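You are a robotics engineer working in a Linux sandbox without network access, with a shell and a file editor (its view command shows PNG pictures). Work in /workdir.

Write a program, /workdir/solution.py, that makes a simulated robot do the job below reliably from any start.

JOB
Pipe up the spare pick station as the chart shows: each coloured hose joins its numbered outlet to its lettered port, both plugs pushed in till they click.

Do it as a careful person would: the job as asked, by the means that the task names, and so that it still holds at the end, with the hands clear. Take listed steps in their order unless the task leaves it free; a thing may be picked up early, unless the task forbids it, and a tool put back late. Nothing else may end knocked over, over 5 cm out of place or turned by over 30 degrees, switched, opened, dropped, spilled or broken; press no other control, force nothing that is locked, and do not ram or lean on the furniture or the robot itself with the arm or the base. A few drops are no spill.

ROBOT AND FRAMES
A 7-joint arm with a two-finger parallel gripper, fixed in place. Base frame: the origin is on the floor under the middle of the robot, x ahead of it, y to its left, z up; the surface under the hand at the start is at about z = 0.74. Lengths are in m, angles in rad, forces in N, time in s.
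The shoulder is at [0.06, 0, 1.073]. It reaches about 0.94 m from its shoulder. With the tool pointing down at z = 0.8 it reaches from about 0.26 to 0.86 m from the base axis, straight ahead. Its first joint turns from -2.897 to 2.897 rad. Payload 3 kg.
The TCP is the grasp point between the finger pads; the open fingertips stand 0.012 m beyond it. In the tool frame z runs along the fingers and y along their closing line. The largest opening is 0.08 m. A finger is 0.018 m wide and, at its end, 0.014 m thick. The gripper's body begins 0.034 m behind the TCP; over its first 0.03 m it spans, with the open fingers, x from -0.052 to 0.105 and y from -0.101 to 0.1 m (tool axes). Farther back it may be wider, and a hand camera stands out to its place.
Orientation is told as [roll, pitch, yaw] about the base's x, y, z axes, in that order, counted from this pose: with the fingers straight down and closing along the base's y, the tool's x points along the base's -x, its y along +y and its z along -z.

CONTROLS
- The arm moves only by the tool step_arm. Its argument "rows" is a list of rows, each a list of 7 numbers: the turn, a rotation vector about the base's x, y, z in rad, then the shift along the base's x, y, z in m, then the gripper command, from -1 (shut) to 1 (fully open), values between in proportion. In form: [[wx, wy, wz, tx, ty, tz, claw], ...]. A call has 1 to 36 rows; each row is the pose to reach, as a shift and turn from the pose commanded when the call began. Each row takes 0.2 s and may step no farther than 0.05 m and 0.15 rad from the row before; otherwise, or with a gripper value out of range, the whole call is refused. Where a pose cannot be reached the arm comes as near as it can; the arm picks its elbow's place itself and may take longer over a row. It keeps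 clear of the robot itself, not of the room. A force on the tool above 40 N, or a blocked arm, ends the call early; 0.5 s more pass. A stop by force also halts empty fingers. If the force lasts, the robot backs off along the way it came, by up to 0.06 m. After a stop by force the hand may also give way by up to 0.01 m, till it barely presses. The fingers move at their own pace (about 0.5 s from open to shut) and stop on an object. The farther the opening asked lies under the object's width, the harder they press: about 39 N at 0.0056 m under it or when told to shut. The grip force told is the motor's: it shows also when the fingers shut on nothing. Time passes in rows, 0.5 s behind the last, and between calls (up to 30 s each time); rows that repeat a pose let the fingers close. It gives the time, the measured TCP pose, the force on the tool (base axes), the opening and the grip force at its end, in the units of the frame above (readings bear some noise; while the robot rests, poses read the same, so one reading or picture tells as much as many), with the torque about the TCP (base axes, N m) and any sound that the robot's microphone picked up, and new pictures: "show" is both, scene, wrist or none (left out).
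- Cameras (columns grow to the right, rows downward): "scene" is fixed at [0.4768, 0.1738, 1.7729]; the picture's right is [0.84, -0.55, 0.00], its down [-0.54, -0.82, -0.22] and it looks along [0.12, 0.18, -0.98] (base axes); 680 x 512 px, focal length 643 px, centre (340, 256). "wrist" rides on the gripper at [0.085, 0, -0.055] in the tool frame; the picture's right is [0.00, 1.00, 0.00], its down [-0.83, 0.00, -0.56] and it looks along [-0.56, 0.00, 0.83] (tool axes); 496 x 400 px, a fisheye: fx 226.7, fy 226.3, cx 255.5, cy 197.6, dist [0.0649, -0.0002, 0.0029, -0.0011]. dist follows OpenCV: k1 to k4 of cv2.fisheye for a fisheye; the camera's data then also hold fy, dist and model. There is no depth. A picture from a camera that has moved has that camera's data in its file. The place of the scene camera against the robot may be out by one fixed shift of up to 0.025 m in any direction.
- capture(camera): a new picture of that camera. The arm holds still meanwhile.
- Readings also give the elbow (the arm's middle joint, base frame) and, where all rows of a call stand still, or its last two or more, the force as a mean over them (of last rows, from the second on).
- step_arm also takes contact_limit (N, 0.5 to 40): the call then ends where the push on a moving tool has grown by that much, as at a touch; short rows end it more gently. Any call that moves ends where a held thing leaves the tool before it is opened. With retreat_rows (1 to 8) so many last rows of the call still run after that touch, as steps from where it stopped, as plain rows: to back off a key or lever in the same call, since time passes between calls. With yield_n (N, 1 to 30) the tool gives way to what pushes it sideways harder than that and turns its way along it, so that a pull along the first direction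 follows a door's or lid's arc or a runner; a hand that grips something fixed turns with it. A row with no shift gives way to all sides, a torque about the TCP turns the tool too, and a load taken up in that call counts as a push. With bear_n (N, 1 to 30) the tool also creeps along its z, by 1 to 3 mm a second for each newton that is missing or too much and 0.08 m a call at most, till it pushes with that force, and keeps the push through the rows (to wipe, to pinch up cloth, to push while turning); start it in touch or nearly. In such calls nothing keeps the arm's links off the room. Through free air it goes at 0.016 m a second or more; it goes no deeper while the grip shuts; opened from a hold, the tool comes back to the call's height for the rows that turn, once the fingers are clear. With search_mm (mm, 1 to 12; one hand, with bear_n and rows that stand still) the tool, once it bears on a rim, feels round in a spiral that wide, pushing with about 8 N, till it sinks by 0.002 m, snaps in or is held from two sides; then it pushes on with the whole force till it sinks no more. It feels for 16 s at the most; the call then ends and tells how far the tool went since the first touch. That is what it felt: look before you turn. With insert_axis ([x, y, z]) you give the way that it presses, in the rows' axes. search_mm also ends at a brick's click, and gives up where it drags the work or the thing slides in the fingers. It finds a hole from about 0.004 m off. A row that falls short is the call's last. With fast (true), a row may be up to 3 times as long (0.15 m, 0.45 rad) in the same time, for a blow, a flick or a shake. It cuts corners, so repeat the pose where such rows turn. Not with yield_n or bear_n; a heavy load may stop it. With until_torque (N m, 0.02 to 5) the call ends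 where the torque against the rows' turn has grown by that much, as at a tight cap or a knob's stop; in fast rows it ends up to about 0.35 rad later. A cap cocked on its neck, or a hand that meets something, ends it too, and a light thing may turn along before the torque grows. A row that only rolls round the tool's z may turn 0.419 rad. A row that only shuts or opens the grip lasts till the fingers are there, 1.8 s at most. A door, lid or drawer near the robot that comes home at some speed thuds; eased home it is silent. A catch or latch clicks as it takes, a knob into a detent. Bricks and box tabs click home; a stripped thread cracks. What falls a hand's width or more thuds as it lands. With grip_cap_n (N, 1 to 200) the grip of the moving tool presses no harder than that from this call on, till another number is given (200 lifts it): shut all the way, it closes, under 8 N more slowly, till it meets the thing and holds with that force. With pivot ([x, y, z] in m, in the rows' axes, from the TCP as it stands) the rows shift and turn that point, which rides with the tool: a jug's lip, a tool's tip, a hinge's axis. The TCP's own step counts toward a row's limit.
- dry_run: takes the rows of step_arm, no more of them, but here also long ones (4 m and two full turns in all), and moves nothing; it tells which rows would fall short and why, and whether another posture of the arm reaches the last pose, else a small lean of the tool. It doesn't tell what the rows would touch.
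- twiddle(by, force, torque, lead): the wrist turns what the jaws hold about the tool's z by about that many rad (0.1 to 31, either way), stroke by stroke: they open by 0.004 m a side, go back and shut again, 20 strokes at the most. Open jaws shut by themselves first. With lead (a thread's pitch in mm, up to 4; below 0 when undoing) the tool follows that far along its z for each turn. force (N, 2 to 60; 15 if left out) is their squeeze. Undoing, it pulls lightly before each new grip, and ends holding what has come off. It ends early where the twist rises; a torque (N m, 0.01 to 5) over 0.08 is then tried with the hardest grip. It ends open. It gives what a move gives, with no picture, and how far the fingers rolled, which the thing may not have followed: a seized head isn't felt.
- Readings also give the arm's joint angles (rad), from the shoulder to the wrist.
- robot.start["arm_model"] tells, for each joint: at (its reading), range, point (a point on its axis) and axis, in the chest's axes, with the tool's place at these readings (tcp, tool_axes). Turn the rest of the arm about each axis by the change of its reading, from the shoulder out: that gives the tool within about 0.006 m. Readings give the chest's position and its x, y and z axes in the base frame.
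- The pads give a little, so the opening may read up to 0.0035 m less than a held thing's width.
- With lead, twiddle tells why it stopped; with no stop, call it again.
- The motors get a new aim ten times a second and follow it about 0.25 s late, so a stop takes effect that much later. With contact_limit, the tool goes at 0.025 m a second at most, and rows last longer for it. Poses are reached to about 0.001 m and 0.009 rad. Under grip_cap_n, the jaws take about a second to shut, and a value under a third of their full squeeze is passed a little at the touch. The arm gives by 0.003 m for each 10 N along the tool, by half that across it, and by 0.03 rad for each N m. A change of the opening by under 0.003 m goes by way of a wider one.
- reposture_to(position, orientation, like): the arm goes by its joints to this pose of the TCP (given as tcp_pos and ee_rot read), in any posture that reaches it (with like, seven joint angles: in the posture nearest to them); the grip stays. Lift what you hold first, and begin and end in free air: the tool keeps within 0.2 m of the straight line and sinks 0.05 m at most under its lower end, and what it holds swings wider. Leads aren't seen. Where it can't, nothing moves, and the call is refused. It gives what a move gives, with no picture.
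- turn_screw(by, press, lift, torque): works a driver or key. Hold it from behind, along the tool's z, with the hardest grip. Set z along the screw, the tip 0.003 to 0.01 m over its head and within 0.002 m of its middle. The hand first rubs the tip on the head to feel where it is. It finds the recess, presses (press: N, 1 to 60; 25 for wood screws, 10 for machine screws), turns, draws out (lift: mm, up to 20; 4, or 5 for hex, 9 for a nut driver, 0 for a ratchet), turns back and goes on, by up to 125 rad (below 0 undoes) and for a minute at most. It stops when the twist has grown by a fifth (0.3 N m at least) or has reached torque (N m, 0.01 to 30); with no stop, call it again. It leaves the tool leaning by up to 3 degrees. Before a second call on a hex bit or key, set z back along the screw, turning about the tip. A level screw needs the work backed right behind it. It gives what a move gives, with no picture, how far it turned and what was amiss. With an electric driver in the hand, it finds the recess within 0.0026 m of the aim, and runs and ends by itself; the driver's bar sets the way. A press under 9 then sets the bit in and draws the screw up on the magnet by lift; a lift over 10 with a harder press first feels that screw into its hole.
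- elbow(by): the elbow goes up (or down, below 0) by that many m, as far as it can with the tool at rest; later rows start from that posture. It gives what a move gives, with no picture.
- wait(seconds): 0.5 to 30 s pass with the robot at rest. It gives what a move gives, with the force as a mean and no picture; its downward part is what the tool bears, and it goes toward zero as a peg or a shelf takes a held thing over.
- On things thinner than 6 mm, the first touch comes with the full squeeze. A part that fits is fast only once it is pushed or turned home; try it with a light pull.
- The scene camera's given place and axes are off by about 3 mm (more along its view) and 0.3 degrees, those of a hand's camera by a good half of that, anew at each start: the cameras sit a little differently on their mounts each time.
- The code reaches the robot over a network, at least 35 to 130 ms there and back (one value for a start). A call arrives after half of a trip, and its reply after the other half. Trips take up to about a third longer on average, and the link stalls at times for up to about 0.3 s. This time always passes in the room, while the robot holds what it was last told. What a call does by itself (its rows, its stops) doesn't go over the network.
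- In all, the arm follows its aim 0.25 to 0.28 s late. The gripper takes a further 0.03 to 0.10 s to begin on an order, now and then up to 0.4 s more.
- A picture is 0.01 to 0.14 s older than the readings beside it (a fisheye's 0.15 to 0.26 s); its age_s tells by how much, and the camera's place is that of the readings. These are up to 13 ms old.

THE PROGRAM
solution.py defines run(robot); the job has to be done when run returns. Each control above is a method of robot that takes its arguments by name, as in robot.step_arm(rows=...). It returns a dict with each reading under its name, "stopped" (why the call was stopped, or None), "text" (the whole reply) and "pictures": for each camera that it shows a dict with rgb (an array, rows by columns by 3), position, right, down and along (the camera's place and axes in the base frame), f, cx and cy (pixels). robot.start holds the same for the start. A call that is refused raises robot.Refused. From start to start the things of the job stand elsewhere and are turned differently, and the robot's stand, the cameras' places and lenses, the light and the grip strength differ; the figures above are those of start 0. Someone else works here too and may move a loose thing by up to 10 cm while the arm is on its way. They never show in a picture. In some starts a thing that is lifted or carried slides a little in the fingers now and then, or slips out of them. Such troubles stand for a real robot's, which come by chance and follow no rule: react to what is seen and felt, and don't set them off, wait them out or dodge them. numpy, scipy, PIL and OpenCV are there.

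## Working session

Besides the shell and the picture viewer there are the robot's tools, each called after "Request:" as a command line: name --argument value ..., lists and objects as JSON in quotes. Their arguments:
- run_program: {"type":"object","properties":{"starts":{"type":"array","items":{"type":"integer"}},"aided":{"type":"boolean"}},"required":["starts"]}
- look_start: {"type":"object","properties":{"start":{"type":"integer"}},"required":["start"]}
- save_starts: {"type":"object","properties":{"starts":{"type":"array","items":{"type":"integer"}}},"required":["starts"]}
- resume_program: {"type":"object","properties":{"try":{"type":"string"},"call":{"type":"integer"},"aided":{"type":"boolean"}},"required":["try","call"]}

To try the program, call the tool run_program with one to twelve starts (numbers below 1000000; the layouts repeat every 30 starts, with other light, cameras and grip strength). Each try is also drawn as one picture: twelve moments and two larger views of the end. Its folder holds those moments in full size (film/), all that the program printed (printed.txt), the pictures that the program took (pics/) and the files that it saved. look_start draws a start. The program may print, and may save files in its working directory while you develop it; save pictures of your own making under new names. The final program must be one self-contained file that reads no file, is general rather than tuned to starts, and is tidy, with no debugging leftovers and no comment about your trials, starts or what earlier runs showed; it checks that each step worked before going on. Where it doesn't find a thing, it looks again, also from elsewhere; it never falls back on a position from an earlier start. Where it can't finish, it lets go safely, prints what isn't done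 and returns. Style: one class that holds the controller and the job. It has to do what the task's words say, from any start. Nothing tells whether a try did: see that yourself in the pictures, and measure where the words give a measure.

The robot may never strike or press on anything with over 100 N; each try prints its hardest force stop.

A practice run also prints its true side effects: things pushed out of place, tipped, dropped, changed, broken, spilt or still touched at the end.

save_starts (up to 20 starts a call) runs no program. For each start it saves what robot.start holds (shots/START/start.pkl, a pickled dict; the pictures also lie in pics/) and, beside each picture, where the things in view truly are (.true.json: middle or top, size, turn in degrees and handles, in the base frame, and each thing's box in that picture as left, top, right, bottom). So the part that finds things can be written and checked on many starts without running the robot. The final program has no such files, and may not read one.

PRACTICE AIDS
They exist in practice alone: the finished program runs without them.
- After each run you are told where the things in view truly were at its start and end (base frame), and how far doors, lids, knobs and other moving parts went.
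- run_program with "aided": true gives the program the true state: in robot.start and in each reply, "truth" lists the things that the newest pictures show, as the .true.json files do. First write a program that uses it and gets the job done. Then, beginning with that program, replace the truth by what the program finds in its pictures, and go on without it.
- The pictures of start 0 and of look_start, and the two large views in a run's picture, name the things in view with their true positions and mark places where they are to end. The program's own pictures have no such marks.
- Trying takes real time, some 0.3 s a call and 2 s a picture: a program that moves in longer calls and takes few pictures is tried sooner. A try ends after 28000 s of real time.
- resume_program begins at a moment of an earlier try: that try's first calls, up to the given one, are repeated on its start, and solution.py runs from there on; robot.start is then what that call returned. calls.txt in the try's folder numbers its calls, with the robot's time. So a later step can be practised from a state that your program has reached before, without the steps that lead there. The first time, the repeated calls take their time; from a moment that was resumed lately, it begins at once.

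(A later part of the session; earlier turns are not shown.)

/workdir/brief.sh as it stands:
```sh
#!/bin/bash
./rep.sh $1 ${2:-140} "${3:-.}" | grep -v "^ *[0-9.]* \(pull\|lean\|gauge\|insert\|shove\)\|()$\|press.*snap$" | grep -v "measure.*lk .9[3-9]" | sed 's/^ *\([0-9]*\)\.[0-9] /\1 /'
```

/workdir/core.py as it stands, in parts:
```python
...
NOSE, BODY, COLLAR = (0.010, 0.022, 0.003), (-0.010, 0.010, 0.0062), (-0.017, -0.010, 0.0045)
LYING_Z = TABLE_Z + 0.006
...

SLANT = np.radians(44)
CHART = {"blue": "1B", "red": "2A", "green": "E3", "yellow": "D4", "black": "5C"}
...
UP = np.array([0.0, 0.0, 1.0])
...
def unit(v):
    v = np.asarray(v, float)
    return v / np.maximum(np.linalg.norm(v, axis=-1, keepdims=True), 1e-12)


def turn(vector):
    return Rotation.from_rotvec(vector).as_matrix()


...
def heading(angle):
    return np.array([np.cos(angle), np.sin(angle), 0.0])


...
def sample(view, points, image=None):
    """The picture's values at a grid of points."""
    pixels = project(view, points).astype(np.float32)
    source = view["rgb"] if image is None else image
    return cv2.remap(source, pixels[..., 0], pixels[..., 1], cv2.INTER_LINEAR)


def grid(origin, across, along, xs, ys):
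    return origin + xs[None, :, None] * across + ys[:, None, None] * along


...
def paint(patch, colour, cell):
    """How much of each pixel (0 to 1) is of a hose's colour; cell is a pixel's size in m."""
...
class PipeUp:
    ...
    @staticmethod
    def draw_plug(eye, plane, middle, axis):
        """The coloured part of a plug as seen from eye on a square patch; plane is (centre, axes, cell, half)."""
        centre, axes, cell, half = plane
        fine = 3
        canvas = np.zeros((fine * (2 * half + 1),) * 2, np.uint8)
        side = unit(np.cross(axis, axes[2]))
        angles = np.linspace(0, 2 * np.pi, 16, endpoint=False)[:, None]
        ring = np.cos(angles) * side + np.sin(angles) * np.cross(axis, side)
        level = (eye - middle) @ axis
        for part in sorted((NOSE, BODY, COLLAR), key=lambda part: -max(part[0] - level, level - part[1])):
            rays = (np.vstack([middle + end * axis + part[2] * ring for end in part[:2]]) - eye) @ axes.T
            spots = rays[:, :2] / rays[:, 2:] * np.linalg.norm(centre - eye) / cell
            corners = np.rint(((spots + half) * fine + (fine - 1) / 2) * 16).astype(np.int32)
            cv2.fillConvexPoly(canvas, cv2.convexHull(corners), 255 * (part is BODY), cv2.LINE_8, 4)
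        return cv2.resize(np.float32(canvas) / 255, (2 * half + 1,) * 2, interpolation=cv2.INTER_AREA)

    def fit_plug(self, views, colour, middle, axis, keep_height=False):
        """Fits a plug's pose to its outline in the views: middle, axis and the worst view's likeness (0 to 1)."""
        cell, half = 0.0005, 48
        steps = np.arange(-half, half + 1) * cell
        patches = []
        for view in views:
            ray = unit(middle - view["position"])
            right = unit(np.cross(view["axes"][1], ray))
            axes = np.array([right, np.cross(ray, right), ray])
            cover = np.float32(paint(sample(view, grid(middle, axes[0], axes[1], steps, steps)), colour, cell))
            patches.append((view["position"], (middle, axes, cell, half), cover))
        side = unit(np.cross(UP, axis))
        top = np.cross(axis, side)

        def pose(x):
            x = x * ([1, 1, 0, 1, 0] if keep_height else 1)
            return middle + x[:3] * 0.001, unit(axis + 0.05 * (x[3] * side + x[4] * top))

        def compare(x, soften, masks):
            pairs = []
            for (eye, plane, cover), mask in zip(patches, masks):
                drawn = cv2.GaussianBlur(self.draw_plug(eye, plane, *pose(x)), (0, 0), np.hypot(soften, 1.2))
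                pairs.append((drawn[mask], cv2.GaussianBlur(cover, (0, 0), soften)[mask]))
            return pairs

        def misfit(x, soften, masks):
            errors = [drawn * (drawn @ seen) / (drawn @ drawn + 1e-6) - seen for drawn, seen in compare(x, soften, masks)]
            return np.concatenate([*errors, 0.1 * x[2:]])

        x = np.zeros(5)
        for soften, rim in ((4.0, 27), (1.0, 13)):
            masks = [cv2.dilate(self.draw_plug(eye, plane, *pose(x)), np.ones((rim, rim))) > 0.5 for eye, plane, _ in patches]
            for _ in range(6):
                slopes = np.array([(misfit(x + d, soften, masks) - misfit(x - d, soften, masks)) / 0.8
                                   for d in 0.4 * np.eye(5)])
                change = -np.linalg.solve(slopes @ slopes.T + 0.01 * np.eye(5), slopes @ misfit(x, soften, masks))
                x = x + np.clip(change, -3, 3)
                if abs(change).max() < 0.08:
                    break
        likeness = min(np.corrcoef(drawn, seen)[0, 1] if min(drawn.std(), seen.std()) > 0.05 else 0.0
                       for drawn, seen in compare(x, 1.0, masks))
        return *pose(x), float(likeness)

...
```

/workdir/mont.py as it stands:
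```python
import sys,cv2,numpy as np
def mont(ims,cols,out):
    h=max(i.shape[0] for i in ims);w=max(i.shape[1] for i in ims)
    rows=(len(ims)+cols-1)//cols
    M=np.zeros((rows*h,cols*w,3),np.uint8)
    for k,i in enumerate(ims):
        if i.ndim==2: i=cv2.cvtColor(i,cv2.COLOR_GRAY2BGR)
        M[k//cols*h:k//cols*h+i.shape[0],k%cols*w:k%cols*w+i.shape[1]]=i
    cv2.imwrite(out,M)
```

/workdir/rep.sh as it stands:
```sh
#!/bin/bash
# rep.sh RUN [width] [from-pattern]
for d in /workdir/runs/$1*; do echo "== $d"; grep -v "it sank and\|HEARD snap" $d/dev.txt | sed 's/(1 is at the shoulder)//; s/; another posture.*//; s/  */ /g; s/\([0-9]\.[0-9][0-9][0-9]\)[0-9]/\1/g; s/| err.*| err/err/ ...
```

```bash
cd /workdir; ls runs/027_start8 runs/027_start8/film; ./brief.sh 027_start8 170
```

```text
runs/027_start8:
calls.txt
calls_dev.txt
dev.txt
film
film.png
log.pkl
pics
printed.txt
solution.py

runs/027_start8/film:
00_0s.png
01_58s.png
02_94s.png
03_151s.png
04_211s.png
05_315s.png
06_421s.png
07_569s.png
08_667s.png
09_759s.png
10_765s.png
11_894s.png
== /workdir/runs/027_start8
19 86 [.476 .151 .001] [ . .001 -.002 .005 -.003 -.001]
19 ===== blue 1
30 plugs blue -.240 .030 (([-.216 .156] [-.028 1. ]) ([-.21 -.123] [ .012 -1. ]))
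40 gap -.007 1.879
40 shift [-.245 -.1 ] [ .574 -.819] 90.000 (False 0 0) 3 .024 .182
66 plugs blue -.240 .030 (([-.218 .154] [.526 .85 ]) ([-.249 -.101] [ .378 -.926]))
78 gap .010 .386
93 carry True ( ([-.255 -.002 .753]))
110 ===== red 2
135 plugs red .240 .030 (([.297 .155] [-.148 .989]) ([ .337 -.121] [ .155 -.988]))
152 gap .010 .378
177 carry True ( ())
190 ===== red A
204 plugs red -.240 .030 (([-.239 .001] [-.973 .233]))
209 gap .022 .000
227 carry True ( ([-.039 .05 .807]))
237 press 4/2.8[1 0 3] 8/5.0[-1 0 8] 11/6.0[ 0 1 13] 14/8.5[-1 2 19] 18/11.7[-2 1 20] 20/14.0[-2 -2 22]
252 ===== blue B
259 plugs blue -.240 .030 (([-.259 -.008] [-.932 .364]))
263 gap .027 .000
281 carry True ( ())
295 ===== yellow D
298 plugs yellow .240 .030 (([.177 .168] [-.043 .999]) ([ .194 -.112] [ .066 -.998]))
309 gap -.005 1.741
309 shift [ .275 -.1 ] [-. -1.] 90.000 (False 0 0) 3 .006 .182
329 plugs yellow .240 .030 (([.181 .155] [-.539 .842]) ([ .274 -.099] [ .049 -.999]))
341 gap .010 .182
356 carry True ( ([.176 .034 .75 ]))
372 ===== green E
386 plugs green -.240 .030 (([-.306 .192] [.11 .994]) ([-.334 -.086] [-.136 -.991]))
397 gap -.013 2.457
397 shift [-.305 -.07 ] [-.574 -.819] 90.000 (False 0 0) 3 .009 .182
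436 plugs green -.240 .030 (([-.305 .198] [-.412 .911]) ([-.303 -.073] [-.467 -.884]))
445 gap .010 .182
467 carry True ( ([ .181 -.038 .747]))
475 HEARD pop
489 ===== green 3
492 plugs green .240 .030 (([ .193 -.037] [ .581 -.814]))
501 gap -.014 2.544
501 shift [ .311 -.111] [ .956 -.292] 90.000 (False 0 .007) 3 .007 .458
518 plugs green .240 .030 (([ .261 -.083] [ .75 -.662]))
526 gap .010 .182
540 carry True ( ([ .111 -.051 .801]))
549 HEARD pop
574 ===== yellow 4
580 plugs yellow .240 .030 (([.185 .04 ] [ .835 -.551]))
587 gap .000 1.182
587 shift [ .279 -.068] [ .996 -.087] 90.000 (False 0 .007) 3 .006 .827
603 plugs yellow .240 .030 (([ .245 -.038] [ .833 -.553]))
609 gap -.003 1.533
609 shift [ .279 -.068] [ .996 -.087] 90.000 (False 0 0) 3 .038 .827
629 plugs yellow .240 .030 (([ .256 -.051] [ .856 -.517]))
636 gap .010 .182
657 plugs yellow .240 .030 (([ .247 -.047] [ .82 -.573]))
663 gap .001 1.105
663 shift [ .279 -.068] [ .996 -.087] 90.000 (False 0 0) 3 .040 .827
677 plugs yellow .240 .030 (([ .263 -.06 ] [ .872 -.489]))
684 gap .023 .000
697 carry True ( ([ .07 -.05 .801]))
712 ===== black 5
725 plugs black -.240 .030 (([-.28 -.117] [-.231 -.973]) ([-.267 .162] [-.136 .991]))
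735 gap .010 .182
765 carry True ([.374 .016 1.188] ([ .353 -.037 .96 ])) ([.381 .009 1. ] ([ .337 -.04 .772])) ([.23 .039 .941] ([ .265 -.037 .754])) ([.086 .057 .89 ] ([.198 .022 .751
794 ===== black C
802 plugs black .240 .030 (([.21 .012] [.861 .508]))
808 measure black err [ .8 .9 -.7] yaw 4.4 z .745 pitch 5.3 lk .67
832 plugs black .100 .130 (([.209 .012] [.865 .501]))
840 measure black err [ .4 1.2 -1.7] yaw 5.7 z .744 pitch 2.4 lk .73
845 plugs black .200 -.080 (([.21 .011] [.855 .519]))
851 measure black err [ .7 .9 -.7] yaw 5.8 z .745 pitch 3.4 lk .72
863 plugs black -.200 -.080 (([-.187 .371] [.054 .999]))
879 measure black err [368.4 215.5 -58.7] yaw 29.6 z .749 pitch .5 lk .00
893 seated 12ABDE345
```

View /workdir/start0/pics/000_scene.png

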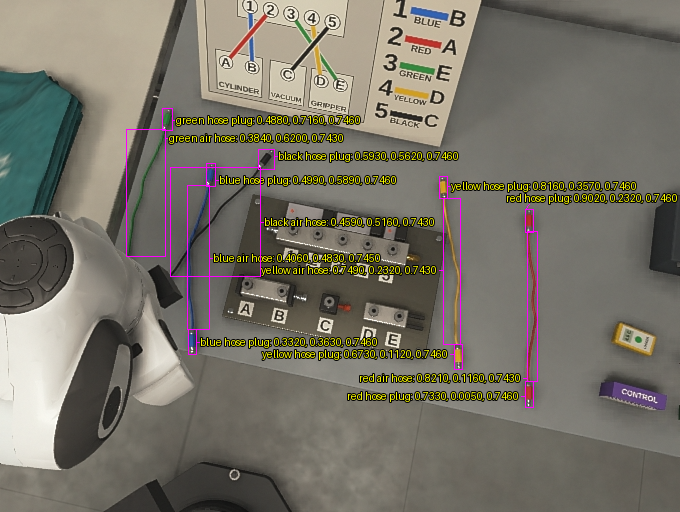

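```bash
cd /workdir; ./brief.sh 027_start3 170 "yellow D"; ./brief.sh 027_start12 170 "yellow D"; ./brief.sh 027_start0 170 "yellow D"; cat t_plug.py | head -40
```

```text
== /workdir/runs/027_start3
375 ===== yellow D
379 plugs yellow .240 .030 (([.209 .181] [-.09 .996]) ([ .234 -.098] [ .103 -.995]) ([.178 .356] [ .995 -.098]))
389 gap -.010 2.162
389 shift [ .275 -.1 ] [-. -1.] 90.000 (False 0 0) 3 .020 .182
410 plugs yellow .240 .030 (([.213 .165] [-.439 .898]) ([ .276 -.101] [ .014 -1. ]) ([.178 .357] [ .993 -.119]))
422 gap .010 .182
438 carry True ( ([ .18 -.023 .748]))
453 ===== green E
467 plugs green -.240 .030 (([-.266 .026] [ .096 -.995]) ([-.272 .307] [-.016 1. ]))
476 gap .010 .831
496 carry True ( ([ .181 -.105 .748]))
512 ===== green 3
515 plugs green .240 .030 (([ .18 -.116] [ .903 -.43 ]))
522 gap .000 1.249
522 shift [ .311 -.111] [ .956 -.292] 90.000 (False 0 0) 3 .011 .226
537 plugs green .240 .030 (([ .288 -.102] [ .977 -.212]))
545 gap .010 .182
564 carry True ( ([ .11 -.049 .802]))
586 ===== yellow 4
592 plugs yellow .240 .030 (([ .189 -.021] [ .472 -.882]) ([.178 .356] [ .991 -.136]))
600 gap -.007 1.884
600 shift [ .279 -.068] [ .996 -.087] 90.000 (False .250 0) 3 .008 .226
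617 plugs yellow .240 .030 (([ .26 -.063] [ .867 -.498]) ([.178 .356] [ .988 -.153]))
621 gap .010 .182
634 carry True ( ([ .07 -.049 .802]))
648 ===== black 5
662 plugs black -.240 .030 (([-.262 -.023] [-.113 -.994]) ([-.213 .253] [.169 .986]))
672 measure black err [ 2.4 1. -1.4] yaw -2.3 z .744 pitch 4.9 lk .86
672 gap .010 .182
693 carry True ([ .356 -.012 1.19 ] ([ .396 -.074 .977])) ([.378 .014 .999] ([ .291 -.023 .78 ])) ([.231 .033 .944] ([ .263 -.034 .756])) ([.087 .057 .89 ] ([ .188 -.0
703 HEARD pop
716 ===== black C
740 plugs black .100 .130 (([.129 .179] [.106 .994]))
750 measure black err [ .7 -2.4 -3.4] yaw 6.7 z .742 pitch 12.6 lk .68
756 plugs black .200 -.080 (([.131 .177] [.166 .986]))
765 measure black err [ .6 -2.2 -4.1] yaw 7.1 z .741 pitch 14.4 lk .70
784 seated 12ABDE345
== /workdir/runs/027_start12
353 ===== yellow D
357 plugs yellow .240 .030 (([.192 .202] [-.046 .999]) ([ .199 -.078] [ .026 -1. ]))
367 gap -.007 1.884
367 shift [ .23 -.04] [-.259 -.966] 90.000 (False 0 .007) 3 .007 .182
385 plugs yellow .240 .030 (([.187 .216] [-.574 .819]) ([ .23 -.041] [-.257 -.966]))
396 gap .010 .182
412 carry True ( ([.178 . .748]))
427 ===== green E
440 plugs green -.240 .030 (([-.325 .241] [-.314 .949]) ([-.281 -.035] [-.025 -1. ]))
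450 gap .010 1.500
450 shift [-.23 -. ] [ .259 -.966] 90.000 (False 0 0) 3 .017 .182
483 plugs green -.240 .030 (([-.331 .261] [-.423 .906]) ([-.23 -.001] [ .281 -.96 ]))
494 gap .010 .182
515 carry True ( ())
530 ===== green 3
534 plugs green .240 .030 (([ .215 -.068] [ .694 -.72 ]))
542 gap -.005 1.720
542 shift [ .311 -.111] [ .956 -.292] 90.000 (False 0 0) 3 .027 .239
557 plugs green .240 .030 (([ .265 -.086] [ .794 -.609]))
564 gap .010 .182
577 carry True ( ([ .11 -.049 .801]))
591 ===== yellow 4
597 plugs yellow .240 .030 (([.185 .003] [ .663 -.749]))
606 gap -.002 1.494
606 shift [ .279 -.068] [ .996 -.087] 90.000 (False .250 .007) 3 .003 .453
621 plugs yellow .240 .030 (([ .241 -.049] [ .813 -.583]))
626 gap -.001 1.382
626 shift [ .279 -.068] [ .996 -.087] 90.000 (False 0 0) 3 .038 .453
644 plugs yellow .240 .030 (([ .255 -.064] [ .847 -.531]))
650 gap .010 .182
664 carry True ( ([ .07 -.05 .802]))
678 ===== black 5
693 plugs black -.240 .030 (([-.276 .175] [-.107 .994]) ([-.257 -.103] [ .168 -.986]))
703 measure black err [ 1.1 -.1 -1.8] yaw -1.4 z .744 pitch 4.2 lk .89
703 gap .010 .182
726 carry True ([.378 .014 1.189] ([ .405 -.037 .97 ])) ([.379 .015 1. ] ([ .297 -.034 .78 ])) ([.233 .036 .944] ([ .264 -.037 .755])) ([.087 .057 .889] ([ .186 -.03 .
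740 ===== black C
770 plugs black .100 .130 (([.104 .149] [.131 .991]))
780 measure black err [ 1.7 .6 -.9] yaw -34.5 z .748 pitch -14.3 lk .77
805 seated 12ABDE345
== /workdir/runs/027_start0
329 ===== yellow D
333 plugs yellow .240 .030 (([ .216 -.086] [ .24 -.971]))
344 gap -.010 2.196
344 shift [ .275 -.1 ] [-. -1.] 90.000 (False 0 0) 3 .018 .179
363 plugs yellow .240 .030 (([ .276 -.102] [ .06 -.998]) ([.167 .143] [-.657 .754]))
374 gap .010 .179
389 carry True ( ([ .179 -.01 .749]))
408 ===== green E
422 plugs green -.240 .030 (([-.342 .206] [-.01 1. ]) ([-.343 -.074] [-. -1.]))
432 gap -.013 2.455
432 shift [-.305 . ] [-.574 -.819] 90.000 (False 0 0) 3 .009 .179
463 plugs green -.240 .030 (([-.303 -.003] [-.498 -.867]) ([-.349 .247] [-.741 .672]))
472 gap .010 .179
493 carry True ( ())
509 ===== green 3
512 plugs green .240 .030 (([ .174 -.126] [ .844 -.537]))
520 gap .002 1.085
520 shift [ .311 -.111] [ .956 -.292] 90.000 (False 0 0) 3 .010 .179
535 plugs green .240 .030 (([ .283 -.098] [ .984 -.179]))
544 gap .010 .179
550 dry 10 row 7, 8, 9, 10 (row 7: the arm is stretched; short by .003 m and .087 rad; no clear posture reaches the las
550 dry 10 row 10 (row 10: the arm is stretched; short by .009 m and .0 rad; no clear posture reaches the last pose fro
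550 dry 10 row 7, 8, 9, 10 (row 7: the arm is stretched; short by .004 m and .122 rad; no clear posture reaches the las
558 carry True ( ())
580 SHORT .019 .001 [ .25 1.38 .55 .57 -.06 1.86 -2.43] 
583 ===== yellow 4
590 plugs yellow .240 .030 (([ .183 -.076] [ .157 -.988]))
600 gap -.011 2.226
618 plugs yellow .100 .130 (([.054 .362] [ 1. -.014]))
623 SHORT .048 .009 [ .62 1.23 . .55 -.27 1.34 -1.66] 
623 measure yellow err [-155.6 340.9 -22.4] yaw 28.6 z .779 pitch -7.1 lk -.43
645 seated 12ABDE3
from core import *
import pickle,json,time,glob
np.set_printoptions(precision=1,suppress=True,linewidth=200)
class R: pass
M,pose,E=pickle.load(open('ba.pkl','rb'))
for r_,s in enumerate((0,12,16)):
    r=R(); r.start=pickle.load(open(f'shots/{s}/start.pkl','rb')); a=PipeUp(r); a.mount_error=E[r_]; a.origin=np.array([*pose[r_][:2],0]); a.frame=turn([0,0,pose[r_][2]])
    V=[a.view_of(p) for p in pickle.load(open(f'runs/006_start{s}/log.pkl','rb'))]
    T={}
    for c in ['scene','wrist']:
        for t in json.load(open(f'shots/{s}/pics/000_{c}.true.json'))['things']:
            if 'plug' in t['name']: T[tuple(t['centre'])]=t
    for col in ('blue','black','green','red','yellow'):
        vi=(1,0) if col in ('blue','black','green') else (9,0)
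        t0=time.time(); F=a.spot_plugs(V[vi[0]],col); t1=time.time()
        for sc,m,ax in F[:4]:
            m2,ax2,lk=a.fit_plug([V[k] for k in vi],col,m,ax)
            m3,ax3,lk3=a.fit_plug([V[vi[0]]],col,m,ax,True)
            t=min(T.values(),key=lambda t:np.linalg.norm(t['centre']-m2))
            e=m2+0.0025*ax2-t['centre']; 
            print(s,col,'%.2f'%sc,(a.to_station(m)[:2]*1000).round(),t['name'][:5],'err',e*1000,'yaw %.1f pitch %.1f'%((np.degrees(np.arctan2(ax2[1],ax2[0]))-t['yaw'])%180-90,np.degrees(ax2[2])),'lk %.2f'%lk,'| single',(m3+0.0025*ax3-t['centre'])*1000,'%.2f'%lk3,'dir %.0f'%((ax2@a.frame)[1]),'%.1fs'%(time.time()-t0))
```

```bash
cd /workdir; cat > t_bk.py <<'EOF'
from core import *
import core,pickle,glob,sys
from mont import mont
class R: pass
ims=[]
for run,t0 in (('027_start8',720),('027_start3',660),('027_start12',690)):
    L=[p for p in pickle.load(open(f'runs/{run}/log.pkl','rb')) if p['cam']=='wrist' and p['t']>t0 and p['tag'].startswith('measure')][:4]
    for p in L:
        v={**p,'rgb':np.float32(p['rgb'])}
        T=[t for t in p['truth'] if t['name']=='black hose plug' and t['centre'][2]<.78]
        t=min(T,key=lambda t:np.linalg.norm(t['centre']-p['tool'][0]))
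        m=np.array(t['centre']); cell,half=0.0005,48; steps=np.arange(-half,half+1)*cell
        ray=unit(m-v['position']); right=unit(np.cross(v['axes'][1],ray)); ax=np.array([right,np.cross(ray,right),ray])
        patch=sample(v,grid(m,ax[0],ax[1],steps,steps))
        c=paint(patch,'black',cell)
        a=np.hstack([np.clip(patch*1.5,0,255)[...,::-1],np.dstack([c*255]*3)]).astype(np.uint8)
        ims.append(cv2.resize(a,None,fx=1.6,fy=1.6,interpolation=cv2.INTER_CUBIC))
        print(run,p['tag'],np.percentile(patch.max(2),[2,10,50,90]))
mont(ims,4,'v/b.png')
EOF
python t_bk.py
```

```text
027_start8 measure 733 [ 32.91035156  47.3515625  101.65820312 114.06289062]
027_start8 measure 736 [ 28.85203125  42.0578125   85.         102.4296875 ]
027_start8 measure 806 [26.10832031 35.96484375 60.98046875 70.00625   ]
027_start8 measure 808 [ 27.3059375   53.86484375  91.20605469 133.6859375 ]
027_start3 measure 671 [26.6728125  40.03164063 76.16210938 82.22695312]
027_start3 measure 672 [25.88078125 40.4375     85.58203125 97.49179688]
027_start3 measure 748 [20.         27.90351563 56.5        66.88671875]
027_start3 measure 750 [31.799375   45.46171875 75.80664062 86.95703125]
027_start12 measure 702 [ 40.20191406  65.52890625 123.11328125 136.46679688]
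027_start12 measure 704 [ 32.80921875  53.58046875 113.47265625 129.53164062]
027_start12 measure 778 [32.         43.5390625  81.65625    99.65664062]
027_start12 measure 781 [ 35.10539062  56.015625   105.16601562 121.5484375 ]
```

View /workdir/v/b.png

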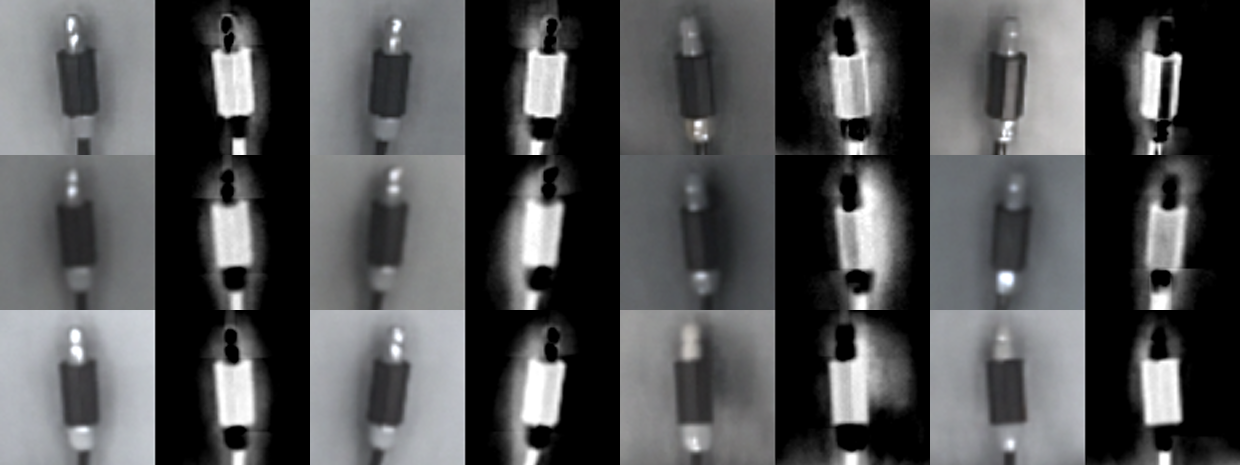

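```bash
cd /workdir; cp core.py core_v3.py; python - <<'EOF'
s=open('core.py').read()
s=s.replace('''    def draw_plug(eye, plane, middle, axis):
        """The coloured part of a plug as seen from eye on a square patch; plane is (centre, axes, cell, half)."""
        centre, axes, cell, half = plane
        fine = 3
        canvas = np.zeros((fine * (2 * half + 1),) * 2, np.uint8)''','''    def draw_plug(eye, plane, metal, middle, axis):
        """A plug as seen from eye on a square patch (centre, axes, cell, half): its body is 1, its ends are metal."""
        centre, axes, cell, half = plane
        fine = 3
        canvas = np.zeros((fine * (2 * half + 1),) * 2, np.float32)''')
s=s.replace('''255 * (part is BODY), cv2.LINE_8, 4)
        return cv2.resize(np.float32(canvas) / 255, ''','''1.0 if part is BODY else metal, cv2.LINE_8, 4)
        return cv2.resize(canvas, ''')
s=s.replace('''            cover = np.float32(paint(sample(view, grid(middle, axes[0], axes[1], steps, steps)), colour, cell))
''','''            patch = sample(view, grid(middle, axes[0], axes[1], steps, steps))
            cover = np.float32(-np.log(patch.mean(2) + 8) if black else paint(patch, colour, cell))
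''')
s=s.replace('''        cell, half = 0.0005, 48
        steps = np.arange(-half, half + 1) * cell
        patches = []
''','''        cell, half = 0.0005, 56
        steps = np.arange(-half, half + 1) * cell
        black = colour == "black"
        metal = METAL if black else 0.0
        patches = []
''')
s=s.replace('''        def compare(x, soften, masks):
            pairs = []
            for (eye, plane, cover), mask in zip(patches, masks):
                drawn = cv2.GaussianBlur(self.draw_plug(eye, plane, *pose(x)), (0, 0), np.hypot(soften, 1.2))
                pairs.append((drawn[mask], cv2.GaussianBlur(cover, (0, 0), soften)[mask]))
            return pairs
''','''        def soft(image, width):
            """Blurs a patch; for a black plug it also takes out what is as smooth as a shadow."""
            image = cv2.GaussianBlur(image, (0, 0), width)
            return image - cv2.GaussianBlur(image, (0, 0), HIGH) if black else image

        def compare(x, soften, masks):
            return [(soft(self.draw_plug(eye, plane, metal, *pose(x)), np.hypot(soften, 1.2))[mask], soft(cover, soften)[mask])
                    for (eye, plane, cover), mask in zip(patches, masks)]
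''')
s=s.replace('''            masks = [cv2.dilate(self.draw_plug(eye, plane, *pose(x)), np.ones((rim, rim))) > 0.5 for eye, plane, _ in patches]''',
'''            masks = [cv2.dilate(self.draw_plug(eye, plane, float(black), *pose(x)), np.ones((rim, rim))) > 0.5
                     for eye, plane, _ in patches]''')
s=s.replace("> 0.05 else 0.0","> 0.02 else 0.0")
s=s.replace("SLANT = np.radians(44)","METAL, HIGH = -0.5, 5.0\nSLANT = np.radians(44)")
open('core.py','w').write(s)
EOF
cat > t_bk2.py <<'EOF'
from core import *
import core,pickle,glob,sys,time
np.set_printoptions(precision=1,suppress=True,linewidth=200)
a=PipeUp.__new__(PipeUp)
cases=[]
for run in sorted(glob.glob('runs/02[567]_*')):
    L=[p for p in pickle.load(open(f'{run}/log.pkl','rb')) if p['cam']=='wrist' and p['tag'].startswith('measure')]
    for p,q in zip(L[::2],L[1::2]):
        mid=(p['tool'][0]+q['tool'][0])/2
        T=[t for t in p['truth'] if 'plug' in t['name'] and t['centre'][2]<.78]
        if not T: continue
        t=min(T,key=lambda t:np.linalg.norm(t['centre']-mid))
        if t['name']!='black hose plug' or np.linalg.norm((t['centre']-mid)[:2])>0.04: continue
        V=[{**x,'rgb':np.float32(x['rgb'])} for x in (p,q)]
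        ax=heading(np.radians(t['yaw'])); 
        if ax@p['tool'][1][:,0]<0: ax=-ax
        cases.append((run[5:],V,t,ax))
pickle.dump(cases,open('bk_cases.pkl','wb'))
for core.METAL,core.HIGH in ((-0.5,5.0),(-0.5,3.0),(-0.3,3.0),(-0.7,4.0)):
    print(core.METAL,core.HIGH)
    for run,V,t,ax in cases:
        m0=np.array(t['centre'])-0.0025*ax+[0.002,-0.0015,0]; m0[2]=LYING_Z
        flat=a.fit_plug(V,'black',m0,turn([0,0,0.12])@ax,True); free=a.fit_plug(V,'black',flat[0],flat[1])
        o=''
        for m,x,lk in (flat,free):
            e=(m+0.0025*x-t['centre'])@np.c_[ax,np.cross(UP,ax),UP]*1000
            o+=' | %s yaw %.1f pitch %.1f lk %.2f'%(e,np.degrees(np.cross(ax,x)[2]),np.degrees(x[2]),lk)
        print(run,'z %.4f'%t['centre'][2],o)
EOF
python t_bk2.py
```

```text
-0.5 5.0
025_start8 z 0.7460  | [ 5.  -1.3  0. ] yaw 3.1 pitch 0.0 lk 0.14 | [ 6.2 -0.8 -3.6] yaw -2.7 pitch 2.1 lk 0.29
027_start12 z 0.7460  | [ 5.4 -0.9  0. ] yaw 6.6 pitch 0.0 lk 0.15 | [ 6.3 -0.7 -4. ] yaw 1.5 pitch -1.7 lk 0.32
027_start12 z 0.7490  | [ 2.2 -1.4 -3. ] yaw 19.5 pitch 0.0 lk 0.23 | [ 2.9 -1.4 -1.4] yaw 24.9 pitch -5.9 lk 0.25
027_start3 z 0.7460  | [5.8 6.1 0. ] yaw 16.3 pitch 0.0 lk 0.21 | [ 5.5  7.5 -4.5] yaw 15.8 pitch -6.9 lk 0.33
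027_start3 z 0.7460  | [6.7 1.7 0. ] yaw 6.3 pitch 0.0 lk 0.14 | [ 7.7  0.9 -2.8] yaw 4.7 pitch 1.8 lk 0.26
027_start3 z 0.7460  | [6.5 1.9 0. ] yaw 6.8 pitch 0.0 lk 0.17 | [ 7.4  1.6 -2.5] yaw 7.7 pitch 4.0 lk 0.26
027_start8 z 0.7460  | [-1.8  1.7  0. ] yaw -1.0 pitch 0.0 lk 0.24 | [-1.8  1.5 -1.7] yaw -5.3 pitch -4.4 lk 0.28
027_start8 z 0.7460  | [-1.7 -1.3  0. ] yaw 9.5 pitch 0.0 lk 0.21 | [-2.2 -0.7 -2.2] yaw 13.0 pitch -9.2 lk 0.24
027_start8 z 0.7460  | [-0.6 -1.2  0. ] yaw 11.2 pitch 0.0 lk 0.16 | [-1.6 -0.5 -2.8] yaw 14.3 pitch -9.8 lk 0.23
027_start8 z 0.7460  | [-1.6 -1.2  0. ] yaw 10.3 pitch 0.0 lk 0.23 | [-2.  -1.  -1.2] yaw 13.6 pitch -12.0 lk 0.26
-0.5 3.0
025_start8 z 0.7460  | [ 4.6 -1.3  0. ] yaw 5.6 pitch 0.0 lk 0.03 | [ 6.5 -0.6 -2.6] yaw -0.2 pitch 8.5 lk 0.28
027_start12 z 0.7460  | [ 5.2 -1.1  0. ] yaw 6.1 pitch 0.0 lk 0.08 | [ 6.6 -0.5 -3.5] yaw 2.4 pitch 2.2 lk 0.30
027_start12 z 0.7490  | [ 2.  -1.1 -3. ] yaw 17.1 pitch 0.0 lk 0.15 | [ 2.2 -1.1 -2.6] yaw 18.6 pitch 4.4 lk 0.15
027_start3 z 0.7460  | [2.9 1.5 0. ] yaw 7.2 pitch 0.0 lk -0.18 | [ 7.3  6.5 -2.9] yaw 4.7 pitch 3.9 lk 0.35
027_start3 z 0.7460  | [2.  4.1 0. ] yaw 5.2 pitch 0.0 lk -0.08 | [ 1.8  4.1 -0.4] yaw 2.7 pitch -0.0 lk -0.08
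027_start3 z 0.7460  | [5.4 1.6 0. ] yaw 5.5 pitch 0.0 lk 0.09 | [ 7.8  1.  -2.1] yaw 3.1 pitch 5.8 lk 0.26
027_start8 z 0.7460  | [-2.1  1.6  0. ] yaw 1.2 pitch 0.0 lk 0.16 | [-2.   1.3 -1.8] yaw -2.2 pitch -4.5 lk 0.25
027_start8 z 0.7460  | [-2.2 -1.2  0. ] yaw 6.5 pitch 0.0 lk 0.17 | [-2.3 -0.6 -2.1] yaw 9.9 pitch -7.2 lk 0.21
027_start8 z 0.7460  | [-0.6 -1.1  0. ] yaw 7.8 pitch 0.0 lk 0.12 | [-1.6 -0.6 -2.1] yaw 8.9 pitch -10.3 lk 0.18
027_start8 z 0.7460  | [-2.  -1.2  0. ] yaw 8.0 pitch 0.0 lk 0.18 | [-2.  -0.8 -1.8] yaw 10.5 pitch -9.8 lk 0.23
-0.3 3.0
025_start8 z 0.7460  | [ 4.6 -1.2  0. ] yaw 5.8 pitch 0.0 lk 0.05 | [ 6.5 -0.5 -2.9] yaw 0.2 pitch 7.4 lk 0.29
027_start12 z 0.7460  | [ 5.4 -1.2  0. ] yaw 5.0 pitch 0.0 lk 0.10 | [ 6.8 -0.8 -2.7] yaw 0.1 pitch 7.2 lk 0.31
027_start12 z 0.7490  | [ 2.1 -1.2 -3. ] yaw 17.4 pitch 0.0 lk 0.15 | [ 2.3 -1.1 -2.5] yaw 18.9 pitch 5.8 lk 0.15
027_start3 z 0.7460  | [2.9 1.5 0. ] yaw 7.1 pitch 0.0 lk -0.19 | [ 7.3  6.5 -2.8] yaw 4.9 pitch 4.5 lk 0.36
027_start3 z 0.7460  | [1.8 4.2 0. ] yaw 4.4 pitch 0.0 lk -0.09 | [ 1.9  4.  -0.7] yaw 2.5 pitch 0.8 lk -0.09
027_start3 z 0.7460  | [4.  1.5 0. ] yaw 6.1 pitch 0.0 lk 0.09 | [ 7.8  1.  -2. ] yaw 3.4 pitch 6.6 lk 0.27
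027_start8 z 0.7460  | [-2.1  1.6  0. ] yaw -0.5 pitch 0.0 lk 0.18 | [-2.1  1.5 -1.4] yaw -4.4 pitch -7.4 lk 0.27
027_start8 z 0.7460  | [-2.3 -1.1  0. ] yaw 8.0 pitch 0.0 lk 0.18 | [-2.2 -0.7 -1.9] yaw 9.6 pitch -5.1 lk 0.21
027_start8 z 0.7460  | [-0.8 -1.1  0. ] yaw 7.7 pitch 0.0 lk 0.15 | [-1.8 -0.3 -2.9] yaw 8.6 pitch -9.0 lk 0.22
027_start8 z 0.7460  | [-1.9 -1.2  0. ] yaw 8.0 pitch 0.0 lk 0.21 | [-1.9 -0.9 -1.1] yaw 10.8 pitch -9.5 lk 0.24
-0.7 4.0
025_start8 z 0.7460  | [ 4.7 -1.3  0. ] yaw 4.7 pitch 0.0 lk 0.07 | [ 6.5 -0.6 -3.4] yaw -1.3 pitch 5.8 lk 0.29
027_start12 z 0.7460  | [ 5.3 -1.2  0. ] yaw 5.5 pitch 0.0 lk 0.11 | [ 6.6 -0.7 -3.6] yaw 1.6 pitch 1.8 lk 0.31
027_start12 z 0.7490  | [ 2.  -1.2 -3. ] yaw 18.1 pitch 0.0 lk 0.18 | [ 3.  -1.1 -1.3] yaw 22.9 pitch -0.5 lk 0.19
027_start3 z 0.7460  | [6.6 5.4 0. ] yaw 8.0 pitch 0.0 lk 0.22 | [ 7.3  6.7 -2.9] yaw 6.0 pitch 5.0 lk 0.35
027_start3 z 0.7460  | [6.9 1.5 0. ] yaw 2.2 pitch 0.0 lk 0.11 | [ 7.9  0.3 -2.7] yaw -0.6 pitch 3.1 lk 0.25
027_start3 z 0.7460  | [6.5 1.7 0. ] yaw 4.6 pitch 0.0 lk 0.13 | [ 7.6  1.  -2.3] yaw 3.5 pitch 4.6 lk 0.26
027_start8 z 0.7460  | [-1.9  1.7  0. ] yaw 1.1 pitch 0.0 lk 0.20 | [-1.8  1.4 -1.7] yaw -3.9 pitch -5.8 lk 0.26
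027_start8 z 0.7460  | [-2.  -1.2  0. ] yaw 7.5 pitch 0.0 lk 0.19 | [-2.2 -0.8 -1.8] yaw 10.3 pitch -8.1 lk 0.21
027_start8 z 0.7460  | [-0.7 -1.1  0. ] yaw 9.1 pitch 0.0 lk 0.13 | [-1.8 -0.5 -2.8] yaw 11.6 pitch -10.5 lk 0.21
027_start8 z 0.7460  | [-1.8 -1.2  0. ] yaw 8.6 pitch 0.0 lk 0.20 | [-2.1 -0.8 -1.7] yaw 11.4 pitch -11.4 lk 0.24
```

```bash
cd /workdir; cat > t_bk3.py <<'EOF'
from core import *
import core,pickle
from mont import mont
ims=[]
for run,V,t,ax in pickle.load(open('bk_cases.pkl','rb'))[:8]:
    for v in V[:1]:
        m=np.array(t['centre'])-0.0025*ax; cell,half=0.0005,56; steps=np.arange(-half,half+1)*cell
        ray=unit(m-v['position']); right=unit(np.cross(v['axes'][1],ray)); A=np.array([right,np.cross(ray,right),ray])
        c=np.float32(-np.log(sample(v,grid(m,A[0],A[1],steps,steps)).mean(2)+8))
        d=PipeUp.draw_plug(v['position'],(m,A,cell,half),-0.5,m,ax)
        f=lambda i,w:(lambda b:b-cv2.GaussianBlur(b,(0,0),5))(cv2.GaussianBlur(i,(0,0),w))
        a=np.hstack([f(c,1)*400+128,f(d,1.5)*250+128]).clip(0,255).astype(np.uint8)
        ims.append(cv2.resize(np.dstack([a]*3),None,fx=1.3,fy=1.3))
mont(ims,4,'v/b.png')
EOF
python t_bk3.py
```

```text
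(no output)
```

View /workdir/v/b.png

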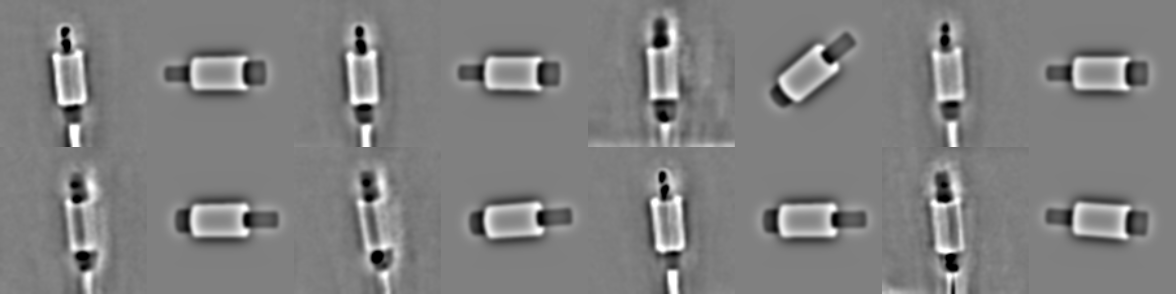

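```bash
cd /workdir; sed -i "s/ax=heading(np.radians(t\['yaw'\])); /ax=heading(np.radians(t['yaw']+90)); ax=ax if abs(ax@p['tool'][1][:,0])>0.9 else unit(p['tool'][1][:,0]*[1,1,0])/; s/((-0.5,5.0),(-0.5,3.0),(-0.3,3.0),(-0.7,4.0))/((-0.5,5.0),(-0.7,4.0))/" t_bk2.py; python t_bk2.py
```

```text
-0.5 5.0
025_start8 z 0.7460  | [ 1.  -0.7  0. ] yaw 0.2 pitch 0.0 lk 0.69 | [ 0.6 -0.7 -1.2] yaw -0.2 pitch -1.9 lk 0.72
027_start12 z 0.7460  | [ 1.6 -0.5  0. ] yaw -0.7 pitch 0.0 lk 0.74 | [ 1.4 -0.5 -0.8] yaw -0.5 pitch 0.8 lk 0.76
027_start12 z 0.7490  | [ 1.2  0.2 -3. ] yaw 8.5 pitch 0.0 lk 0.44 | [1.4 1.  0.1] yaw 3.4 pitch -15.9 lk 0.74
027_start3 z 0.7460  | [3.  0.3 0. ] yaw -0.7 pitch 0.0 lk 0.69 | [ 2.9  0.3 -0.3] yaw -0.6 pitch 3.8 lk 0.70
027_start3 z 0.7460  | [ 1.4 -1.1  0. ] yaw 0.4 pitch 0.0 lk 0.62 | [ 1.4 -1.1 -0.4] yaw -0.1 pitch 6.0 lk 0.64
027_start3 z 0.7460  | [ 1.3 -0.8  0. ] yaw 1.0 pitch 0.0 lk 0.63 | [ 1.4 -0.8 -0.2] yaw 0.3 pitch 4.7 lk 0.63
027_start8 z 0.7460  | [ 1.4 -0.5  0. ] yaw -0.4 pitch 0.0 lk 0.71 | [ 1.6 -0.5  0.7] yaw -0.4 pitch -0.9 lk 0.72
027_start8 z 0.7460  | [0.5 0.5 0. ] yaw 7.1 pitch 0.0 lk 0.60 | [ 0.4  0.5 -0. ] yaw 7.0 pitch -0.1 lk 0.60
027_start8 z 0.7460  | [0.5 1.  0. ] yaw 6.5 pitch 0.0 lk 0.59 | [ 0.2  0.9 -1. ] yaw 6.9 pitch 0.0 lk 0.61
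027_start8 z 0.7460  | [0.3 0.6 0. ] yaw 7.1 pitch 0.0 lk 0.63 | [0.3 0.6 0.2] yaw 7.0 pitch -0.4 lk 0.62
-0.7 4.0
025_start8 z 0.7460  | [ 1.  -0.6  0. ] yaw 1.1 pitch 0.0 lk 0.61 | [ 0.4 -0.7 -1.4] yaw -0.2 pitch -4.8 lk 0.65
027_start12 z 0.7460  | [ 1.6 -0.5  0. ] yaw -0.6 pitch 0.0 lk 0.67 | [ 1.2 -0.5 -1.1] yaw -0.4 pitch -3.1 lk 0.69
027_start12 z 0.7490  | [ 1.2  0.2 -3. ] yaw 8.6 pitch 0.0 lk 0.42 | [ 1.3  0.9 -0. ] yaw 3.4 pitch -16.4 lk 0.72
027_start3 z 0.7460  | [2.9 0.3 0. ] yaw -0.8 pitch 0.0 lk 0.62 | [ 2.8  0.3 -0.6] yaw -0.8 pitch 1.9 lk 0.64
027_start3 z 0.7460  | [ 1.3 -1.1  0. ] yaw 0.5 pitch 0.0 lk 0.63 | [ 1.3 -1.1 -0.4] yaw -0.2 pitch 6.1 lk 0.65
027_start3 z 0.7460  | [ 1.3 -0.9  0. ] yaw 1.2 pitch 0.0 lk 0.64 | [ 1.3 -0.8 -0.4] yaw 0.0 pitch 4.5 lk 0.65
027_start8 z 0.7460  | [ 1.3 -0.5  0. ] yaw -0.2 pitch 0.0 lk 0.63 | [ 1.3 -0.5  0.3] yaw -0.6 pitch -3.7 lk 0.65
027_start8 z 0.7460  | [0.4 0.6 0. ] yaw 6.8 pitch 0.0 lk 0.56 | [ 0.4  0.6 -0.1] yaw 6.7 pitch -0.5 lk 0.55
027_start8 z 0.7460  | [0.4 1.1 0. ] yaw 6.1 pitch 0.0 lk 0.54 | [ 0.1  1.  -1. ] yaw 6.7 pitch -0.6 lk 0.55
027_start8 z 0.7460  | [0.2 0.7 0. ] yaw 6.7 pitch 0.0 lk 0.58 | [0.3 0.7 0.1] yaw 6.5 pitch -0.7 lk 0.58
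```

```bash
cd /workdir; grep -h measure runs/027_start{3,8,12}/dev.txt | sed 's/  */ /g' | cut -c1-150 | awk 'NR%3==0'
```

```text
 126.2 measure red | err [ 1.2 -0.3 0.4] yaw 0.2 z 0.7464 pitch 0.0 lk 0.97 | err [ 1. -0.3 -0.3] yaw 0.4 z 0.7458 pitch -2.5 lk 0.97
 223.2 measure red | err [ 0.9 -0.4 -4.6] yaw -29.5 z 0.7464 pitch 0.0 lk 0.82 | err [0.4 0.7 0.5] yaw -28.3 z 0.7527 pitch -29.1 lk 0.98
 343.2 measure blue | err [ 1. 0.6 -0.6] yaw -25.5 z 0.7464 pitch 0.0 lk 0.96 | err [ 0.4 0.6 -0.9] yaw -26.7 z 0.7468 pitch -14.9 lk 0.98
 476.3 measure green | err [1.5 0.6 0.4] yaw -0.0 z 0.7464 pitch 0.0 lk 0.94 | err [ 1. 0.6 -1.3] yaw -0.2 z 0.7447 pitch 0.3 lk 0.96
 600.7 measure yellow | err [ 1.1 -1.4 0.4] yaw 2.7 z 0.7464 pitch 0.0 lk 0.88 | err [-0.4 -1.2 -4.2] yaw 1.9 z 0.7422 pitch -8.7 lk 0.98
 750.1 measure black | err [ 1.8 -2. 0.4] yaw 2.5 z 0.7464 pitch 0.0 lk 0.58 | err [ 0.7 -2.4 -3.4] yaw 6.7 z 0.7420 pitch 12.6 lk 0.68
 78.2 measure blue | err [ 1. -0.4 0.9] yaw -0.3 z 0.7469 pitch 0.0 lk 0.97 | err [ 1. -0.4 0.8] yaw -0.4 z 0.7469 pitch -2.3 lk 0.97
 263.8 measure blue | err [ 0.8 -0.4 -2.1] yaw -34.1 z 0.7469 pitch 0.0 lk 0.90 | err [ 1.1 -0.2 0.6] yaw -34.3 z 0.7502 pitch -15.3 lk 0.98
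 397.0 measure green | err [ 0.6 -0.8 0.9] yaw 0.1 z 0.7469 pitch 0.0 lk 0.97 | err [ 0.6 -0.8 0.7] yaw 0.1 z 0.7468 pitch -1.5 lk 0.97
 526.7 measure green | err [ 1. -0.2 0.9] yaw -0.1 z 0.7469 pitch 0.0 lk 0.97 | err [ 0.9 -0.2 0.7] yaw 0.0 z 0.7468 pitch -2.6 lk 0.97
 636.1 measure yellow | err [ 0.2 -0.6 0.9] yaw 0.3 z 0.7469 pitch 0.0 lk 0.97 | err [-0.1 -0.6 0.1] yaw 0.2 z 0.7464 pitch -5.1 lk 0.98
 735.6 measure black | err [ 1.9 -0.5 0.9] yaw -0.4 z 0.7469 pitch 0.0 lk 0.92 | err [ 1.8 -0.5 0.4] yaw -0.5 z 0.7462 pitch 3.8 lk 0.93
 851.1 measure black | err [1. 0.9 0.9] yaw 5.5 z 0.7469 pitch 0.0 lk 0.71 | err [ 0.7 0.9 -0.7] yaw 5.8 z 0.7452 pitch 3.4 lk 0.72
 68.0 measure blue | err [ 0.7 -0.6 0.5] yaw -1.2 z 0.7465 pitch 0.0 lk 0.97 | err [ 0.5 -0.6 -0.1] yaw -1.2 z 0.7460 pitch -1.5 lk 0.97
 228.1 measure red | err [ 0.5 -0.5 -1.5] yaw 0.4 z 0.7465 pitch 0.0 lk 0.94 | err [ 0.4 -0.5 -0.3] yaw 0.6 z 0.7484 pitch -15.4 lk 0.98
 367.1 measure yellow | err [ 1. -0.6 0.5] yaw 0.4 z 0.7465 pitch 0.0 lk 0.98 | err [ 0.8 -0.6 0.1] yaw 0.6 z 0.7463 pitch -3.2 lk 0.98
 494.6 measure green | err [ 0.7 -0.4 0.5] yaw -0.3 z 0.7465 pitch 0.0 lk 0.96 | err [ 0.2 -0.4 -0.6] yaw -0.1 z 0.7458 pitch -7.6 lk 0.96
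 606.9 measure yellow | err [ 0.5 0.3 -0.5] yaw 24.8 z 0.7465 pitch 0.0 lk 0.96 | err [0.4 0.3 0.3] yaw 25.0 z 0.7479 pitch -14.3 lk 0.99
 703.9 measure black | err [1.7 0. 0.5] yaw -2.1 z 0.7465 pitch 0.0 lk 0.85 | err [ 1.1 -0.1 -1.8] yaw -1.4 z 0.7440 pitch 4.2 lk 0.89
```

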